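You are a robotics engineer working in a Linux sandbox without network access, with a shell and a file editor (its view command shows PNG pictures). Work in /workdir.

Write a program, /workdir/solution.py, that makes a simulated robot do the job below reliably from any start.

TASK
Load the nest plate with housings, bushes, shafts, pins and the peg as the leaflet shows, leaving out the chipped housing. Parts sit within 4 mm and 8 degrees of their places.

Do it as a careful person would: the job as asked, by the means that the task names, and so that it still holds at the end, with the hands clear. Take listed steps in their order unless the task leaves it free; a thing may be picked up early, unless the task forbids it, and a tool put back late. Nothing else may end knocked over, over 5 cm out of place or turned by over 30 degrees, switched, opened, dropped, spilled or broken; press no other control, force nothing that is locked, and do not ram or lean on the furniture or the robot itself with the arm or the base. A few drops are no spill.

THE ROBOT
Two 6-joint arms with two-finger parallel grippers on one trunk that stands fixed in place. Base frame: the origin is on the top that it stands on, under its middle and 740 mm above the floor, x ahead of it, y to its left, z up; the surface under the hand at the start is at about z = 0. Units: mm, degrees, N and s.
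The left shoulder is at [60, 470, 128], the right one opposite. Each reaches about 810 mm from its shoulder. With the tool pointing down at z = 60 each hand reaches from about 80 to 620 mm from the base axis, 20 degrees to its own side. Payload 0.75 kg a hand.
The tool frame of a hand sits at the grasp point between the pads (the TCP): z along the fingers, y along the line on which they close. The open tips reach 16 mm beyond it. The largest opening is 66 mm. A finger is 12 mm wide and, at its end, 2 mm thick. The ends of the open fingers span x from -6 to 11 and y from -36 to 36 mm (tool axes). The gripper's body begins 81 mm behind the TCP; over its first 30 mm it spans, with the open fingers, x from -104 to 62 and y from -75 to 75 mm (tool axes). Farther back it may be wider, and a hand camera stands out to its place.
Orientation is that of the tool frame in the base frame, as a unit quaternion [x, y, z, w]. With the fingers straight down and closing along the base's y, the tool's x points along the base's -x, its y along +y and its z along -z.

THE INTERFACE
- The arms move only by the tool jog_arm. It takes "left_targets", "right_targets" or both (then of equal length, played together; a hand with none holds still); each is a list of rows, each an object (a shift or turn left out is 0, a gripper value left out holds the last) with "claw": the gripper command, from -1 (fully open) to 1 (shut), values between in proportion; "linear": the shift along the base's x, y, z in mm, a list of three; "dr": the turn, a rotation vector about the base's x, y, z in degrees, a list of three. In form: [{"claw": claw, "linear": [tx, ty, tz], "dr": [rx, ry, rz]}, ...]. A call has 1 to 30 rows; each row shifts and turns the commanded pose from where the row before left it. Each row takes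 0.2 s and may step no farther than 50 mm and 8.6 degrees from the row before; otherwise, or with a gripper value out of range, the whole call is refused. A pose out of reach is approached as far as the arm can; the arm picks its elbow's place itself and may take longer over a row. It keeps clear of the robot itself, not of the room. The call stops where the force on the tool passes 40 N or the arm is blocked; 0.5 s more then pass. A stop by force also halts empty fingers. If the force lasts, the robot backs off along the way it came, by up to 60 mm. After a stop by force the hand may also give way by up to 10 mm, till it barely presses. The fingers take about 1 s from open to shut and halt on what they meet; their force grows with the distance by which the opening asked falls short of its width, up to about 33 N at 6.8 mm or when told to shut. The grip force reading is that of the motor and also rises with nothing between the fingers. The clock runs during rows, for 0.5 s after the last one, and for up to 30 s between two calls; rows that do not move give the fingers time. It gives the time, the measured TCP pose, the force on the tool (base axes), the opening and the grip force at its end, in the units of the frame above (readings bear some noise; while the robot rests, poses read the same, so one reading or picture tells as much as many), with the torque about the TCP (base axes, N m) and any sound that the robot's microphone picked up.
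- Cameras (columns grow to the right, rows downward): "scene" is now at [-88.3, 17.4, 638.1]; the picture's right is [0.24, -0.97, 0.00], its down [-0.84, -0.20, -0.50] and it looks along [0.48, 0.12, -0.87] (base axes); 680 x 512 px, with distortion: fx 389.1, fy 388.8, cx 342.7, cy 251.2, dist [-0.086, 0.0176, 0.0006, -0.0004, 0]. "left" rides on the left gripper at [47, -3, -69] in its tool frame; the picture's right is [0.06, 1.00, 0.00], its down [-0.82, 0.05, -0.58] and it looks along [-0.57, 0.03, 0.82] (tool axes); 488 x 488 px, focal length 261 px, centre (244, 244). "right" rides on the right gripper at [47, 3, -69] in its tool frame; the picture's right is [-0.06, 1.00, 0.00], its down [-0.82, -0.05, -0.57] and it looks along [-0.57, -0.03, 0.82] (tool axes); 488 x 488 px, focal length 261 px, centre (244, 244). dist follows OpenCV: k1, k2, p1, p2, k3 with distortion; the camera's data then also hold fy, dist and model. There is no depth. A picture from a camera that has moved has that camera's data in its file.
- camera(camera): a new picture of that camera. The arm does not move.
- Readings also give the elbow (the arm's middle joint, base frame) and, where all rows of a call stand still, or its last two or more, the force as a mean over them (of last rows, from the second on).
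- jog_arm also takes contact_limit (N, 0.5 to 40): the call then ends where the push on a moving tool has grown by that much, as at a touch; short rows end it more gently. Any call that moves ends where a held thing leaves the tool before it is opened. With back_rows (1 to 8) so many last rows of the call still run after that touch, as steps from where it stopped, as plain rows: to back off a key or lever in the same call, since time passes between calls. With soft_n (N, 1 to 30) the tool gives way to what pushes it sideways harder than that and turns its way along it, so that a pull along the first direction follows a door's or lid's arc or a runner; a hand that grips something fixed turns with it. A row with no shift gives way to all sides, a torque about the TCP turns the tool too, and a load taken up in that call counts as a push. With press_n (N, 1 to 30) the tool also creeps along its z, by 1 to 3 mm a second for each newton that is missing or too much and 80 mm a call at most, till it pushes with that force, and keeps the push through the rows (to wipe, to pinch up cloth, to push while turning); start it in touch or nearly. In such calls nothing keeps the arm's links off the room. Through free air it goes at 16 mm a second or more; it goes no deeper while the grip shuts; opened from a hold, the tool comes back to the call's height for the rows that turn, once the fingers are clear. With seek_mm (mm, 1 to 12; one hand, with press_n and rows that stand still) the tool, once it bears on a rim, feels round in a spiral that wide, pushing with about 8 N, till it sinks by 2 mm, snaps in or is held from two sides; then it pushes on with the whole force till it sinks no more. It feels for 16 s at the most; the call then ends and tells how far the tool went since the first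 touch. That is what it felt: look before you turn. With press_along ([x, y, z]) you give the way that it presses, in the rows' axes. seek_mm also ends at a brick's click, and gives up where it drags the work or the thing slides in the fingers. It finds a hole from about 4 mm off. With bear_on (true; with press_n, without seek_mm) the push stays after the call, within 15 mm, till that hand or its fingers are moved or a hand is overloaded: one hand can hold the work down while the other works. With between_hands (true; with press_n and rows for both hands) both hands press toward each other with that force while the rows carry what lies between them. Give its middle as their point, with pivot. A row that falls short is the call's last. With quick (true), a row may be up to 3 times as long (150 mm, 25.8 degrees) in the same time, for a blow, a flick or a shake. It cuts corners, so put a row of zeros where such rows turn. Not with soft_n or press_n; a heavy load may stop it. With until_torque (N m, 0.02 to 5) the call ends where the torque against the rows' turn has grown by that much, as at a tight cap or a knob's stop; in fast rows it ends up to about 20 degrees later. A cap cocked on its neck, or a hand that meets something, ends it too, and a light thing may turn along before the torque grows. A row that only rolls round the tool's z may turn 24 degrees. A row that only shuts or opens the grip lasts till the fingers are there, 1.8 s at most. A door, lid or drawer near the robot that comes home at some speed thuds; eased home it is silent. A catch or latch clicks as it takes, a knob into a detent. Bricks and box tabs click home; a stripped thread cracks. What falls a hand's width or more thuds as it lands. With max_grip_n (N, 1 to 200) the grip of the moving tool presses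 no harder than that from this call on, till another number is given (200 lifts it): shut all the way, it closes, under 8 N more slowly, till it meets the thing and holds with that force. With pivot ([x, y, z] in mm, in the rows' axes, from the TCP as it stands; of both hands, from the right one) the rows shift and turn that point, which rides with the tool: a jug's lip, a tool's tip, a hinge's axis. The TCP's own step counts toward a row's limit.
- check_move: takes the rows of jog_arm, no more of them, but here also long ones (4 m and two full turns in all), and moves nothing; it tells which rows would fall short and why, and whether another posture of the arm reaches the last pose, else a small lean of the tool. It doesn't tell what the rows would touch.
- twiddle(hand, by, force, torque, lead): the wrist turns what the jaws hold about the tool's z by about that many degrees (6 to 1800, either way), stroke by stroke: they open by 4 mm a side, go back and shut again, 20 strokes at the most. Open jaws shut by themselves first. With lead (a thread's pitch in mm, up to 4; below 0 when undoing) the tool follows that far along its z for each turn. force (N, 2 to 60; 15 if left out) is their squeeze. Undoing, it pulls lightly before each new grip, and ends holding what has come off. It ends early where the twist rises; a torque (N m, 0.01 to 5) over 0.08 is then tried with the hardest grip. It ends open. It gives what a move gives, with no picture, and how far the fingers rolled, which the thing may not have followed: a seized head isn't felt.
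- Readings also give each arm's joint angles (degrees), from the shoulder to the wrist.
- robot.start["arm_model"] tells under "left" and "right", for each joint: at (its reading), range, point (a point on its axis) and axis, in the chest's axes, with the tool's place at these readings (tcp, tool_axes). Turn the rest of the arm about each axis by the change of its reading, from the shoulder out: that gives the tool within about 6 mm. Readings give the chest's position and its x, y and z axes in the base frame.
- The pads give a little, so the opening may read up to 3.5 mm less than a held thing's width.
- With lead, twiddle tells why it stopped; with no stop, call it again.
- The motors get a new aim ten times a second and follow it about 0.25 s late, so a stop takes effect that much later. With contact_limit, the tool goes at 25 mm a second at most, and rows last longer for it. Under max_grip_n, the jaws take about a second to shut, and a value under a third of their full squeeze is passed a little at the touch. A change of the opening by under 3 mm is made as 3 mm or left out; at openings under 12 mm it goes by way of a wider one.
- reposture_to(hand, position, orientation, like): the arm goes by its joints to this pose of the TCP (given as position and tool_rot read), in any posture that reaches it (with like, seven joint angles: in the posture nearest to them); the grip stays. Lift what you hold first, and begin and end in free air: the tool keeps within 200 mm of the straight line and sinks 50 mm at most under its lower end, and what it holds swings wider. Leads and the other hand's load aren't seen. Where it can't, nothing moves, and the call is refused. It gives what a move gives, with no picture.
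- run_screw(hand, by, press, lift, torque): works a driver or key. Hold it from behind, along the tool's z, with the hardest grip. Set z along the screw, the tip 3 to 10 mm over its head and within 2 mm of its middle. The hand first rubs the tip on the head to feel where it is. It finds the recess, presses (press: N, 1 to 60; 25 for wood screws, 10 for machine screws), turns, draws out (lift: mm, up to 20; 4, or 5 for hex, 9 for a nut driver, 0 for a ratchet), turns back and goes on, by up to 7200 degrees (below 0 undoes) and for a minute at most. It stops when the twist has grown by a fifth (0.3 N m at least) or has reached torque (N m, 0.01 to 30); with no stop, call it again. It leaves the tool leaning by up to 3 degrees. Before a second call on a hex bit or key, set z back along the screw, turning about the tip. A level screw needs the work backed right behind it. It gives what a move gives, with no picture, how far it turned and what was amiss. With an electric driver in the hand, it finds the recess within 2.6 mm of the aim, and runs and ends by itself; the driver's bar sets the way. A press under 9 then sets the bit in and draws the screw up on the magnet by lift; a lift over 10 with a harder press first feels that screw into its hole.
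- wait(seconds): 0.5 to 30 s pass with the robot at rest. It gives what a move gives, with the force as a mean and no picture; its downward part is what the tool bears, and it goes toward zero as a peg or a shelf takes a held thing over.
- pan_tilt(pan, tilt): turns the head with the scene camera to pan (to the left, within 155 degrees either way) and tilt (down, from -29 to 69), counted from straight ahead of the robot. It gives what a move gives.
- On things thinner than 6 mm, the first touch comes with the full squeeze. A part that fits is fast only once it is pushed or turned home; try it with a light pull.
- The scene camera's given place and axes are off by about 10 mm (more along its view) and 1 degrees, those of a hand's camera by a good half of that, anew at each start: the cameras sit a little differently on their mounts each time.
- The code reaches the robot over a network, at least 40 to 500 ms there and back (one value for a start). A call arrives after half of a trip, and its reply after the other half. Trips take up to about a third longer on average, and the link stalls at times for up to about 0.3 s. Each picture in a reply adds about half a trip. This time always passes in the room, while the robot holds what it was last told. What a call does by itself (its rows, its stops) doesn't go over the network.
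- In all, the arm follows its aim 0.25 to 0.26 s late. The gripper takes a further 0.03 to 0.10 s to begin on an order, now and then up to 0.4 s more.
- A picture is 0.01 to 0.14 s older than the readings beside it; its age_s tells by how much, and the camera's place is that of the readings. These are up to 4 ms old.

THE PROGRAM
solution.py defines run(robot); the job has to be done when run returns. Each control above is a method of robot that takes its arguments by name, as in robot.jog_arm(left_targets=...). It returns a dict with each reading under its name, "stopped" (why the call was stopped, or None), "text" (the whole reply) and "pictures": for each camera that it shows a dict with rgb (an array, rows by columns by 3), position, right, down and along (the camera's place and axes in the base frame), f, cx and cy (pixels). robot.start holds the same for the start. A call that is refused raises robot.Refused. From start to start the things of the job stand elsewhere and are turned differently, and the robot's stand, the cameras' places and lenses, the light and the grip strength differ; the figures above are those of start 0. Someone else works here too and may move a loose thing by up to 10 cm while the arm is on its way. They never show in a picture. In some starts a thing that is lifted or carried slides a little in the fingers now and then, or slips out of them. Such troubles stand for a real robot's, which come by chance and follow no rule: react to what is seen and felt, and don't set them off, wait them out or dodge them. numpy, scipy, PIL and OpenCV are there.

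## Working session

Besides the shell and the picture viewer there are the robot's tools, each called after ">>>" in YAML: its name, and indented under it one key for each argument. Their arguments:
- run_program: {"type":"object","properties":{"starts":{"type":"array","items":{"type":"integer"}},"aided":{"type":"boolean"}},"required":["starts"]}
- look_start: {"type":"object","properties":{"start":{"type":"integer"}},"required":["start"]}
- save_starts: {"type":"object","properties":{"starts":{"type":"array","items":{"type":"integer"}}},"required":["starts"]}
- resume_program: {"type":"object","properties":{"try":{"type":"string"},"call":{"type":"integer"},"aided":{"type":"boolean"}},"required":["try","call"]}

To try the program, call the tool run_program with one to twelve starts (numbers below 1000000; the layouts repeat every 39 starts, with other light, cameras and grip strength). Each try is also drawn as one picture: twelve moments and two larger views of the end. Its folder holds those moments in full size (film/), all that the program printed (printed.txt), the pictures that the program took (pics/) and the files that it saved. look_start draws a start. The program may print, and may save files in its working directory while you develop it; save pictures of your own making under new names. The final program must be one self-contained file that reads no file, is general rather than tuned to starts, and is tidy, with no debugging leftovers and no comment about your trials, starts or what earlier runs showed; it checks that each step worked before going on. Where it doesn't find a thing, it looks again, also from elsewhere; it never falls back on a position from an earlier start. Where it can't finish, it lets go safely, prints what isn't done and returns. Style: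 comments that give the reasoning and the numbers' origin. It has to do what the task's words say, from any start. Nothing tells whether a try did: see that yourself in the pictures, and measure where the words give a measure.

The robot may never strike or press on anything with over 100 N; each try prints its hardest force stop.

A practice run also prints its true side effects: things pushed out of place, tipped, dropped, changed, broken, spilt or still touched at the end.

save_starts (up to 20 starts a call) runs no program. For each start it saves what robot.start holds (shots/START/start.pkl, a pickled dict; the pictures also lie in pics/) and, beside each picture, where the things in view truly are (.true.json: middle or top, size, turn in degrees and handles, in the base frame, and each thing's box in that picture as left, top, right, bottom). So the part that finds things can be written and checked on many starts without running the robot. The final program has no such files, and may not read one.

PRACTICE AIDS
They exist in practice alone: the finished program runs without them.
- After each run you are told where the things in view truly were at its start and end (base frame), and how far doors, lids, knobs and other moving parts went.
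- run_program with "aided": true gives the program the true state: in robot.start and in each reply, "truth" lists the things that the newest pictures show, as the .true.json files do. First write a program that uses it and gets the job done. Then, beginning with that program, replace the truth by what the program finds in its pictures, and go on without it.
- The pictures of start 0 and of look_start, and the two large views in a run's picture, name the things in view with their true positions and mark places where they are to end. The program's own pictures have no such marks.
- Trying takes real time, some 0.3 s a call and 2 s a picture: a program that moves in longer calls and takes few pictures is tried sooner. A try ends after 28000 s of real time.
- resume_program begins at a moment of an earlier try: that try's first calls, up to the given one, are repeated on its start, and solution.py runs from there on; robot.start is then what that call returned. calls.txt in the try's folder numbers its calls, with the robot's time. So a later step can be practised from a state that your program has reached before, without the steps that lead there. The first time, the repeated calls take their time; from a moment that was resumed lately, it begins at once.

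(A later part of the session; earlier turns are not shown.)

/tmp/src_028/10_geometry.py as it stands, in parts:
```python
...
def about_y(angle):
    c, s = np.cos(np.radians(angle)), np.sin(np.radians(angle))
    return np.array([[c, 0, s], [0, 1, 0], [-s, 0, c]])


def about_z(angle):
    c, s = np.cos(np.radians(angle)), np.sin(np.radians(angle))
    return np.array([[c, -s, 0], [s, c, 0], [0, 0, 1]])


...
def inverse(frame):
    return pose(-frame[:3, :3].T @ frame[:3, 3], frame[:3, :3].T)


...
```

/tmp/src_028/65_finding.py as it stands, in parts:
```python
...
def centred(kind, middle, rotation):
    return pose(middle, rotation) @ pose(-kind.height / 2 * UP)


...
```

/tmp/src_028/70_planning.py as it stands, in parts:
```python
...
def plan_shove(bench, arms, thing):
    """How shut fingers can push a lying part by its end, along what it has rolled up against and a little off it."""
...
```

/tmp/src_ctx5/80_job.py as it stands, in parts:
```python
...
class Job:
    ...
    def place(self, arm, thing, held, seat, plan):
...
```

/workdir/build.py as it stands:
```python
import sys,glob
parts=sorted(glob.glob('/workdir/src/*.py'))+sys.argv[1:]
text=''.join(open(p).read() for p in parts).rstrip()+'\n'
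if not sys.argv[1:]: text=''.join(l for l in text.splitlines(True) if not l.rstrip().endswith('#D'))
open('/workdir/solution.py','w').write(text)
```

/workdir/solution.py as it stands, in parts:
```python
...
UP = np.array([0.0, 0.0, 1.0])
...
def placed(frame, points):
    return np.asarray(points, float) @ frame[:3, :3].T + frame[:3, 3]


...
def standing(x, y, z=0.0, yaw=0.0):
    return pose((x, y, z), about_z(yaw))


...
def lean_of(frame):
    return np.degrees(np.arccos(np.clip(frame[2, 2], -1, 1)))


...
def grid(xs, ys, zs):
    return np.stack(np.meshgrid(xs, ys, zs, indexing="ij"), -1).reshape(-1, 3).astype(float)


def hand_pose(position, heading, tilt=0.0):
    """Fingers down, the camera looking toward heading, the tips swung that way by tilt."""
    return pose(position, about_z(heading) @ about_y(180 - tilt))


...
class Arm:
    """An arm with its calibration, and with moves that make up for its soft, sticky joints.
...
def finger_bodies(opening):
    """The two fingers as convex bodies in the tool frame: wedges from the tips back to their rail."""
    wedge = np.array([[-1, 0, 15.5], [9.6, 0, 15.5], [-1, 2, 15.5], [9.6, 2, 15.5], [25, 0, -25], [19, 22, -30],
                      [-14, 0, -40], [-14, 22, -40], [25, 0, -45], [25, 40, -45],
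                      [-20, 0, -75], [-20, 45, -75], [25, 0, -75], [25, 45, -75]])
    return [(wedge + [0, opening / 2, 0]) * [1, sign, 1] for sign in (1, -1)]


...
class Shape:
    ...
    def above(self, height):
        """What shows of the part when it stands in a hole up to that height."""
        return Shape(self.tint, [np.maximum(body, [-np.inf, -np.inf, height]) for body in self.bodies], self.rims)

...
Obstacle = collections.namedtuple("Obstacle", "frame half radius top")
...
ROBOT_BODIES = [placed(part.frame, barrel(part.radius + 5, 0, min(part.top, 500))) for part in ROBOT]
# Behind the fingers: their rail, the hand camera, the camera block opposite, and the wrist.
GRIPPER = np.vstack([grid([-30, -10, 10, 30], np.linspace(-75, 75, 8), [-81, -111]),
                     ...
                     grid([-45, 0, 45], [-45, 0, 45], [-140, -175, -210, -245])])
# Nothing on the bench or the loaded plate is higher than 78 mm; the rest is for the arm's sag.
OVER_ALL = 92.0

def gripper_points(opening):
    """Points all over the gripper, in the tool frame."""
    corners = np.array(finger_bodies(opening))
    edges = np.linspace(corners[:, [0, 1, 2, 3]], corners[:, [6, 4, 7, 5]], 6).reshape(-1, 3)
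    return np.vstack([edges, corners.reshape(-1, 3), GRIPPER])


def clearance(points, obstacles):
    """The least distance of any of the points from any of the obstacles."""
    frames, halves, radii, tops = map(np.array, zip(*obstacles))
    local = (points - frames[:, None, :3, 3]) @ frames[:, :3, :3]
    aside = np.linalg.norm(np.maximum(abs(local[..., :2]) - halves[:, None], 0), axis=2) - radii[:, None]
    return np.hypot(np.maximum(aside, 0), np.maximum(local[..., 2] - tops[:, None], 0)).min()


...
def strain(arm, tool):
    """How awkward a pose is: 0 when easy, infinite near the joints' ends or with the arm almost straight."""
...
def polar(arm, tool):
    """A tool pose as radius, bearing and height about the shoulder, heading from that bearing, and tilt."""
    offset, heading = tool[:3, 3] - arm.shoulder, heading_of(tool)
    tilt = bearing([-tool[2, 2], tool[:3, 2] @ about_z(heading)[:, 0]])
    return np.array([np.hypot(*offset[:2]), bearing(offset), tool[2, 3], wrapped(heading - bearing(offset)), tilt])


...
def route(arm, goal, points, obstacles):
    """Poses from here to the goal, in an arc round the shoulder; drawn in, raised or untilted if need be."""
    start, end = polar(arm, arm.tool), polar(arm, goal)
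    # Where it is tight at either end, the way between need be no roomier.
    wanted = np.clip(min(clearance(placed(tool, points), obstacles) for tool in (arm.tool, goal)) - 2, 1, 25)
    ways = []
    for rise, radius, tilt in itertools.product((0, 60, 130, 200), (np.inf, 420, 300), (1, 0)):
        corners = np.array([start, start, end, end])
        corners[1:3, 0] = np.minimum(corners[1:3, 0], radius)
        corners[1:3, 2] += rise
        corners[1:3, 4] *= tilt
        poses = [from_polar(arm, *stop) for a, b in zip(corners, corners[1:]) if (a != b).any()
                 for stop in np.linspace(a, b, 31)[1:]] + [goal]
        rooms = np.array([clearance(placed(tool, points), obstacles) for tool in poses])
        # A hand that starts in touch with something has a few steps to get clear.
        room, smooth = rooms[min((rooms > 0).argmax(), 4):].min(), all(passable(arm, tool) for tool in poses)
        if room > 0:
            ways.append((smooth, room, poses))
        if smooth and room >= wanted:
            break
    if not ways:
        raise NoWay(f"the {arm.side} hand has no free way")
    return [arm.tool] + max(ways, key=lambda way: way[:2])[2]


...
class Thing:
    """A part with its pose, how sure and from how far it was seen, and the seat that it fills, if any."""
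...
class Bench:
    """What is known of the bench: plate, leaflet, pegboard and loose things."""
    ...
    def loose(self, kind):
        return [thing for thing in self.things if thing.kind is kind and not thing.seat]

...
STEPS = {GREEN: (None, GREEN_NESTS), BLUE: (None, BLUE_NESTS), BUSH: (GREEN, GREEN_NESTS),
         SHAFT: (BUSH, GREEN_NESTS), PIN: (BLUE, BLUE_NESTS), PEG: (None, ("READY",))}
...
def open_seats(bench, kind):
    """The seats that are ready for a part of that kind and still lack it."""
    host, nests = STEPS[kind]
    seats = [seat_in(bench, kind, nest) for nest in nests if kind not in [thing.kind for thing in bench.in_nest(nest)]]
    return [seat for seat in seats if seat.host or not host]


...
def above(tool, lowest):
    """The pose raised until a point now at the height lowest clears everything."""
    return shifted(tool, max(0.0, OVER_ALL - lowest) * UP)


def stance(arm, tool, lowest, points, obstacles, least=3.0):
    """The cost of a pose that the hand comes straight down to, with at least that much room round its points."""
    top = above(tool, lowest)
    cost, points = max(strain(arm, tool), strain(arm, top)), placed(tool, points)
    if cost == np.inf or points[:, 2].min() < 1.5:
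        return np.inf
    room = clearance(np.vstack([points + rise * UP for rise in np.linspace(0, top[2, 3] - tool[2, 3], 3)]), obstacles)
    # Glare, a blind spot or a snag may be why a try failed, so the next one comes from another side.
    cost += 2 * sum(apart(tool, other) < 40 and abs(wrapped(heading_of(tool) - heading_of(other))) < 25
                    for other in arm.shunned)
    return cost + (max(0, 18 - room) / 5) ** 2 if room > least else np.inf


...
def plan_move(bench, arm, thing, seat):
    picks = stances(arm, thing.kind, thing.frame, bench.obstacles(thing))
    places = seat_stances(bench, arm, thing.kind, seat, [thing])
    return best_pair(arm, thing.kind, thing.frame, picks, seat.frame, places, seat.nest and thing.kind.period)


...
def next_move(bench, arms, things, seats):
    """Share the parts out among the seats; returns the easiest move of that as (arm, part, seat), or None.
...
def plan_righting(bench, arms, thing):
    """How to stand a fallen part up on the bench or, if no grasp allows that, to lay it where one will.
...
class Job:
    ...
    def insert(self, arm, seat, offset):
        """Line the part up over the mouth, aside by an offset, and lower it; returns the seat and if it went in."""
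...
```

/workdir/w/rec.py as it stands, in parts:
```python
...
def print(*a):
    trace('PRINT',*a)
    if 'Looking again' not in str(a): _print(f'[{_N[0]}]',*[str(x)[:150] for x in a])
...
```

```bash
cd /workdir && cat w/ed.py; grep -n "GRIPPER\|gripper_points\|shunned" src/*.py | cut -c1-170; python3 - <<'E'
import sys; sys.path.insert(0,'w')
import glob,re
f=[p for p in glob.glob('src/*.py') if 'def gripper_points' in open(p).read()][0]
t=open(f).read()
old=t[t.index('# Behind the fingers: their rail'):t.index('# Nothing on the bench or the loaded plate is higher')]
t=t.replace(old,'')
t=t.replace('''def gripper_points(opening):
    """Points all over the gripper, in the tool frame."""
    corners = np.array(finger_bodies(opening))
    edges = np.linspace(corners[:, [0, 1, 2, 3]], corners[:, [6, 4, 7, 5]], 6).reshape(-1, 3)
    return np.vstack([edges, corners.reshape(-1, 3), GRIPPER])
''','''def box(low, high, spacing=13):
    """Points on the faces of a box. With 13 mm between them, no 16 mm shaft gets in unnoticed."""
    points = grid(*(np.linspace(a, b, 2 + (b - a) // spacing) for a, b in zip(low, high)))
    return points[((points == low) | (points == high)).any(1)]


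# Behind the fingers: their rail, the hand camera, the camera block opposite, and the wrist, which stays high.
GRIPPER = np.vstack([box([-30, -75, -111], [30, 75, -81]), box([43, -15, -97], [62, 15, -75]),
                     box([-108, -25, -150], [-58, 25, -98]), box([-45, -45, -245], [45, 45, -140], 46)])


def gripper_points(opening):
    """Points all over the gripper, in the tool frame. A finger's faces are spanned between rings of its corners."""
    corners = np.array(finger_bodies(opening))
    rings = corners[:, [[0, 1, 3, 2], [6, 4, 5, 7], [6, 8, 9, 7], [10, 12, 13, 11]]]
    rings = np.linspace(rings, np.roll(rings, 1, 2), 3, endpoint=False, axis=2)
    faces = [np.linspace(rings[:, first], rings[:, first + 1], count) for first, count in ((0, 6), (2, 4))]
    return np.vstack([*(face.reshape(-1, 3) for face in faces), GRIPPER])
''')
t=t.replace('''    if not ways:
        raise NoWay''','''    if not ways:
        arm.shunned.append(goal)
        raise NoWay''')
open(f,'w').write(t)
f=[p for p in glob.glob('src/*.py') if 'def stance(' in open(p).read()][0]
t=open(f).read()
a='''    top = above(tool, lowest)
    cost, points = max(strain(arm, tool), strain(arm, top)), placed(tool, points)
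    if cost == np.inf or points[:, 2].min() < 1.5:
        return np.inf
    room = clearance(np.vstack([points + rise * UP for rise in np.linspace(0, top[2, 3] - tool[2, 3], 3)]), obstacles)
'''
assert a in t
t=t.replace(a,'''    cost, points = max(strain(arm, tool), strain(arm, above(tool, lowest))), placed(tool, points)
    if cost == np.inf or points[:, 2].min() < 1.5:
        return np.inf
    room = clearance(points, obstacles)  # nothing overhangs, so the way down is no tighter than its end
''')
open(f,'w').write(t)
E
python3 build.py && diff /tmp/final_v1.py solution.py; python3 - <<'E'
import numpy as np,importlib.util,time
from scipy.spatial import ConvexHull
def load(p):
    spec=importlib.util.spec_from_file_location('s',p); s=importlib.util.module_from_spec(spec); spec.loader.exec_module(s); return s
o,s=load('/tmp/final_v1.py'),load('/workdir/solution.py')
print(len(o.gripper_points(39)),len(s.gripper_points(39)))
rng=np.random.default_rng(0)
def skin(c):
    tri=c[ConvexHull(c).simplices]; a,b=np.meshgrid(np.linspace(0,1,30),np.linspace(0,1,30)); w=np.stack([1-a,a*(1-b),a*b],-1).reshape(-1,3)
    p=(w@tri).reshape(-1,3); return p[np.unique(p//2.5,axis=0,return_index=True)[1]]
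dense=np.vstack([skin(b) for b in s.finger_bodies(39)]+[s.box([-30,-75,-111],[30,75,-81],3),s.box([43,-15,-97],[62,15,-75],3),s.box([-108,-25,-150],[-58,25,-98],3)])
R=[]
for i in range(6000):
    tool=s.hand_pose([0,0,rng.uniform(18,50)],0,rng.uniform(-45,55))
    ob=[s.Obstacle(s.standing(*rng.uniform(-110,110,2)),(0,0),8,80)]
    R.append([s.clearance(s.placed(tool,p),ob) for p in (dense,o.gripper_points(39),s.gripper_points(39))])
R=np.array(R); hit=R[:,0]==0
print('hits',hit.sum(),'passed old',(R[hit,1]>1.5).sum(),R[hit,1].max().round(1),'passed new',(R[hit,2]>1.5).sum(),R[hit,2].max().round(1))
E
```

```text
def sub(path, old, new):
    s=open(path).read(); assert s.count(old)==1,(path,old[:60],s.count(old)); open(path,'w').write(s.replace(old,new))
def between(path, a, b, new):
    s=open(path).read(); i=s.index(a); j=s.index(b,i) if b else len(s); open(path,'w').write(s[:i]+new+s[j:])
G,A,V,S,R,C,F,P,J=['/workdir/src/'+n+'.py' for n in '10_geometry 20_arm 30_view 40_shapes 50_room 60_calibration 65_finding 70_planning 80_job'.split()]
src/20_arm.py:84:        self.shunned = []  # the poses in which something went wrong
src/50_room.py:12:GRIPPER = np.vstack([grid([-30, -10, 10, 30], np.linspace(-75, 75, 8), [-81, -111]),
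src/50_room.py:20:def gripper_points(opening):
src/50_room.py:24:    return np.vstack([edges, corners.reshape(-1, 3), GRIPPER])
src/50_room.py:39:    return np.inf if apart(tool, drum.frame) > 300 else clearance(placed(tool, gripper_points(55)), [drum])
src/60_calibration.py:22:        if dip > -20 and strain(arm, tool) < 4 and clearance(placed(tool, gripper_points(OPEN)), obstacles) > 35:
src/70_planning.py:107:                    for other in arm.shunned)
src/70_planning.py:115:    points = gripper_points(opening_for(kind.width))
src/70_planning.py:186:    obstacles, points, plans = bench.obstacles(thing), gripper_points(opening_for(width)), [NO_PLAN]
src/70_planning.py:237:            points = gripper_points(opening_for(width))
src/70_planning.py:256:    obstacles, points, body, plans = bench.obstacles(thing), gripper_points(0), np.vstack(thing.bodies), [NO_PLAN]
src/80_job.py:53:        return clearance(placed(tool, gripper_points(OPEN)), self.bench.fixtures) > 15
src/80_job.py:61:        lowest = placed(arm.tool, np.vstack([gripper_points(arm.width), *load]))[:, 2].min()
src/80_job.py:68:        points = np.vstack([gripper_points(max(arm.opening, arm.width)), *load])
src/80_job.py:612:                    self.working.shunned.append(self.working.tool)
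700,704d699
< # Behind the fingers: their rail, the hand camera, the camera block opposite, and the wrist.
< GRIPPER = np.vstack([grid([-30, -10, 10, 30], np.linspace(-75, 75, 8), [-81, -111]),
<                      grid([43, 62], [-15, 0, 15], [-75, -97]),
<                      grid([-108, -90, -74, -58], [-25, 0, 25], [-98, -125, -150]),
<                      grid([-45, 0, 45], [-45, 0, 45], [-140, -175, -210, -245])])
708a704,714
> def box(low, high, spacing=13):
>     """Points on the faces of a box. With 13 mm between them, no 16 mm shaft gets in unnoticed."""
>     points = grid(*(np.linspace(a, b, 2 + (b - a) // spacing) for a, b in zip(low, high)))
>     return points[((points == low) | (points == high)).any(1)]
> 
> 
> # Behind the fingers: their rail, the hand camera, the camera block opposite, and the wrist, which stays high.
> GRIPPER = np.vstack([box([-30, -75, -111], [30, 75, -81]), box([43, -15, -97], [62, 15, -75]),
>                      box([-108, -25, -150], [-58, 25, -98]), box([-45, -45, -245], [45, 45, -140], 46)])
> 
> 
710c716
<     """Points all over the gripper, in the tool frame."""
---
>     """Points all over the gripper, in the tool frame. A finger's faces are spanned between rings of its corners."""
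712,713c718,721
<     edges = np.linspace(corners[:, [0, 1, 2, 3]], corners[:, [6, 4, 7, 5]], 6).reshape(-1, 3)
<     return np.vstack([edges, corners.reshape(-1, 3), GRIPPER])
---
>     rings = corners[:, [[0, 1, 3, 2], [6, 4, 5, 7], [6, 8, 9, 7], [10, 12, 13, 11]]]
>     rings = np.linspace(rings, np.roll(rings, 1, 2), 3, endpoint=False, axis=2)
>     faces = [np.linspace(rings[:, first], rings[:, first + 1], count) for first, count in ((0, 6), (2, 4))]
>     return np.vstack([*(face.reshape(-1, 3) for face in faces), GRIPPER])
779a788
>         arm.shunned.append(goal)
1284,1285c1293
<     top = above(tool, lowest)
<     cost, points = max(strain(arm, tool), strain(arm, top)), placed(tool, points)
---
>     cost, points = max(strain(arm, tool), strain(arm, above(tool, lowest))), placed(tool, points)
1288c1296
<     room = clearance(np.vstack([points + rise * UP for rise in np.linspace(0, top[2, 3] - tool[2, 3], 3)]), obstacles)
---
>     room = clearance(points, obstacles)  # nothing overhangs, so the way down is no tighter than its end
224 646
hits 1055 passed old 339 17.2 passed new 75 8.6
```

```bash
cd /workdir && nproc && cat > w/t25.py <<'E'
import numpy as np,importlib.util,time,pickle,glob,sys
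from multiprocessing import Pool
def load(p):
    spec=importlib.util.spec_from_file_location('s',p); s=importlib.util.module_from_spec(spec); spec.loader.exec_module(s); return s
M=[load('/tmp/final_v1.py'),load('/workdir/solution.py')]
def restore(s,st):
    K={k.name:k for k in (s.GREEN,s.BLUE,s.BUSH,s.SHAFT,s.PIN,s.PEG,s.RACK,s.STAND)}
    arms=[]
    for d in st['arms']:
        a=s.Arm.__new__(s.Arm); vars(a).update(d); arms.append(a)
    b=s.Bench(st['plate'],st['leaflet'],s.Obstacle(*st['wall']))
    for d in st['things']:
        t=s.Thing(K[d['kind']],d['frame'].copy(),1,1); vars(t).update(d,kind=t.kind); b.things.append(t)
    return arms,b
def one(d):
    S=pickle.load(open(d+'/states.pkl','rb')); out=[]
    for n,st in S.items():
        if st['load']: continue
        res=[]
        for s in M:
            arms,b=restore(s,st)
            filled=[(t.kind,t.seat) for t in b.things]
            todo=[k for k,(_,ns) in s.STEPS.items() for x in ns if (k,x) not in filled]
            if not todo: break
            th=[t for t in b.loose(todo[0]) if t.whole is not False]
            fallen=[t for t in th if s.lean_of(t.frame)>s.FALLEN]
            t0=time.process_time()
            if fallen:
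                p=s.plan_righting(b,arms,fallen[0]); res.append(('right',p.cost,p.arm and np.round(s.polar(p.arm,p.pick)).tolist(),time.process_time()-t0))
            elif th and s.open_seats(b,todo[0]):
                m=s.next_move(b,arms,th,s.open_seats(b,todo[0]))
                p=s.plan_move(b,*m) if m else s.NO_PLAN
                res.append((todo[0].name,p.cost,p.arm and (m[2].nest,np.round(s.polar(p.arm,p.pick)).tolist(),np.round(s.polar(p.arm,p.place)).tolist()),time.process_time()-t0))
        if len(res)==2: out.append((d[-12:],n,res))
    return out
if __name__=='__main__':
    ds=sorted(sum([glob.glob(f'/workdir/runs/{r}_start*') for r in sys.argv[1:]],[]))
    R=sum(Pool(6).map(one,ds,1),[])
    print(len(R),'cpu',[round(sum(r[2][i][3] for r in R)) for i in (0,1)])
    for d,n,(a,b) in R:
        if a[2]!=b[2] or abs(a[1]-b[1])>0.5: print(d,n,a[0],round(a[1],1),a[2],'->',round(b[1],1),b[2])
E
export OMP_NUM_THREADS=1 OPENBLAS_NUM_THREADS=1; timeout 560 python3 w/t25.py 027 028
```

```text
2
```

```bash
cd /workdir && pkill -f t25.py; sed -i 's/Pool(6)/Pool(2)/; s/R=sum(Pool(2).map(one,ds,1),\[\])/R=sum(Pool(2).map(one,ds[::2],1),[])/' w/t25.py && export OMP_NUM_THREADS=1 OPENBLAS_NUM_THREADS=1; timeout 1500 python3 w/t25.py 028 > /tmp/t25.out 2>&1; cat /tmp/t25.out; grep -h "real" runs/027*/trace.txt | cut -c1-60
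```

```text
185 cpu [252, 242]
028_start300 366 right 2.4 [251.0, 62.0, 23.0, 41.0, -30.0] -> 2.9 [250.0, 62.0, 24.0, 41.0, -20.0]
028_start300 417 bush 0.8 ('A1', [371.0, -90.0, 27.0, 15.0, 0.0], [510.0, -53.0, 47.0, -7.0, 0.0]) -> 1.6 ('A1', [371.0, -90.0, 27.0, 15.0, 0.0], [510.0, -53.0, 47.0, -7.0, 0.0])
028_start300 577 shaft 0.2 ('B2', [321.0, 26.0, 52.0, -26.0, 0.0], [504.0, 64.0, 61.0, -4.0, 0.0]) -> 0.2 ('B2', [321.0, 27.0, 52.0, 33.0, 0.0], [504.0, 64.0, 61.0, -4.0, 0.0])
028_start306 222 bush 2.0 ('B2', [547.0, -43.0, 29.0, 28.0, 15.0], [369.0, -53.0, 48.0, -7.0, 15.0]) -> 2.2 ('B2', [547.0, -43.0, 29.0, 43.0, 15.0], [369.0, -53.0, 48.0, -7.0, 15.0])
028_start308 276 shaft 0.1 ('A3', [189.0, 32.0, 52.0, 13.0, 0.0], [485.0, 58.0, 61.0, 1.0, 0.0]) -> 0.1 ('A3', [263.0, 54.0, 52.0, 6.0, 0.0], [485.0, 58.0, 61.0, 1.0, 0.0])
028_start310 289 shaft 5.5 ('A3', [360.0, 45.0, 54.0, 0.0, 15.0], [608.0, 59.0, 63.0, 2.0, 15.0]) -> 5.5 ('A3', [413.0, 49.0, 54.0, 11.0, 15.0], [608.0, 59.0, 63.0, 2.0, 15.0])
[541] real 1718.26 cpu 78.89
[630] real 1760.98 cpu 120.55
[583] real 1648.37 cpu 105.33
[512] real 1608.87 cpu 100.28
[445] real 1382.86 cpu 56.29
[488] real 1454.45 cpu 76.31
[459] real 1369.85 cpu 56.65
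[454] real 1431.12 cpu 64.18
[459] real 1347.55 cpu 68.04
[479] real 1440.63 cpu 68.06
[493] real 1465.59 cpu 72.93
[447] real 1360.96 cpu 57.25
```

```bash
cd /workdir && cat > w/t26.py <<'E'
import sys; sys.path.insert(0,'/workdir/w')
from t25 import *
from scipy.spatial import ConvexHull
st=pickle.load(open('/workdir/runs/026_start211/states.pkl','rb')); st=st[max(st)]
def skin(c):
    tri=c[ConvexHull(c).simplices]; a,b=np.meshgrid(np.linspace(0,1,30),np.linspace(0,1,30)); w=np.stack([1-a,a*(1-b),a*b],-1).reshape(-1,3)
    p=(w@tri).reshape(-1,3); return p[np.unique(p//2.5,axis=0,return_index=True)[1]]
N=M[1]
dense=np.vstack([skin(b) for b in N.finger_bodies(39)]+[N.box([-30,-75,-111],[30,75,-81],3),N.box([43,-15,-97],[62,15,-75],3),N.box([-108,-25,-150],[-58,25,-98],3)])
def case(c):
    out=[]
    for s in M:
        arms,b=restore(s,st)
        for a in arms: a.shunned=[]
        pin=[t for t in b.things if t.kind is s.PIN and t.seat=='A2'][0]; pin.seat=None; pin.astray=True
        m=s.placed(b.plate,[c[0],c[1],0]); m[2]=12.5
        pin.frame=s.centred(s.PIN,m,s.about_z(c[2])@s.about_y(90))
        p=s.plan_righting(b,arms,pin)
        if not p.arm: out.append('none; shove '+str(round(s.plan_shove(b,arms,pin).cost,1))); continue
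        room=s.clearance(s.placed(p.pick,dense),[o for t in b.things if t.seat for o in t.obstacles])
        out.append(f'tilt {s.polar(p.arm,p.pick)[4]:.0f} lean {s.lean_of(p.place@s.inverse(p.pick)@pin.frame):.0f} room {room:.1f}')
    return c,out
cases=[(119,y,0) for y in (-100,-60,-45,-30,0,40)]+[(-119,y,0) for y in (-100,-45,0,40)]+[(112,y,45) for y in (-45,0)]+[(104,y,90) for y in (-85,-45,0)]+[(x,167,90) for x in (-43,0,43)]
for r in Pool(2).imap(case,cases): print(*r,flush=True)
E
export OMP_NUM_THREADS=1 OPENBLAS_NUM_THREADS=1; timeout 560 python3 w/t26.py
```

```text
(119, -100, 0) ['tilt 0 lean 90 room 22.1', 'tilt 0 lean 90 room 22.1']
(119, -60, 0) ['tilt 0 lean 90 room 23.9', 'tilt 0 lean 90 room 23.9']
(119, -45, 0) ['tilt 10 lean 90 room 20.4', 'tilt 10 lean 90 room 20.4']
(119, -30, 0) ['tilt 20 lean 90 room 20.5', 'tilt 20 lean 90 room 20.5']
(119, 0, 0) ['tilt 20 lean 90 room 22.6', 'tilt 50 lean 0 room 0.7']
(119, 40, 0) ['tilt 50 lean 0 room 0.0', 'tilt 20 lean 90 room 20.7']
(-119, -100, 0) ['tilt -40 lean 0 room 38.9', 'tilt -40 lean 0 room 38.9']
(-119, -45, 0) ['tilt 50 lean 0 room 0.0', 'tilt 0 lean 90 room 38.6']
(-119, 0, 0) ['tilt 0 lean 90 room 38.3', 'tilt 0 lean 90 room 38.3']
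(-119, 40, 0) ['tilt 50 lean 0 room 0.0', 'tilt 0 lean 90 room 36.5']
(112, -45, 45) ['tilt 10 lean 90 room 18.1', 'tilt 10 lean 90 room 18.1']
(112, 0, 45) ['tilt 20 lean 90 room 19.3', 'tilt 20 lean 90 room 19.3']
(104, -85, 90) ['tilt 0 lean 90 room 15.3', 'tilt 0 lean 90 room 15.3']
(104, -45, 90) ['tilt 0 lean 90 room 17.2', 'tilt 0 lean 90 room 17.2']
(104, 0, 90) ['tilt -10 lean 90 room 16.3', 'tilt -10 lean 90 room 16.3']
(-43, 167, 90) ['tilt -40 lean 0 room 46.2', 'tilt -40 lean 0 room 46.2']
(0, 167, 90) ['tilt -40 lean 0 room 46.7', 'tilt -40 lean 0 room 46.7']
(43, 167, 90) ['tilt -40 lean 0 room 45.7', 'tilt -40 lean 0 room 45.7']
```

```bash
cd /workdir && awk 'length>120' src/*.py; rm -rf /tmp/src_030; cp -r src /tmp/src_030; python3 build.py w/rec.py w/drop.py && python3 -m py_compile solution.py
```

```text
                trace("righting", thing.kind.name, plan.cost, plan.arm.side, polar(plan.arm, plan.pick), polar(plan.arm, plan.place))  #D
                trace("righting by shove", thing.kind.name, plan.cost, plan.arm.side, polar(plan.arm, plan.pick), plan.place[:3, 3] - plan.pick[:3, 3])  #D
```

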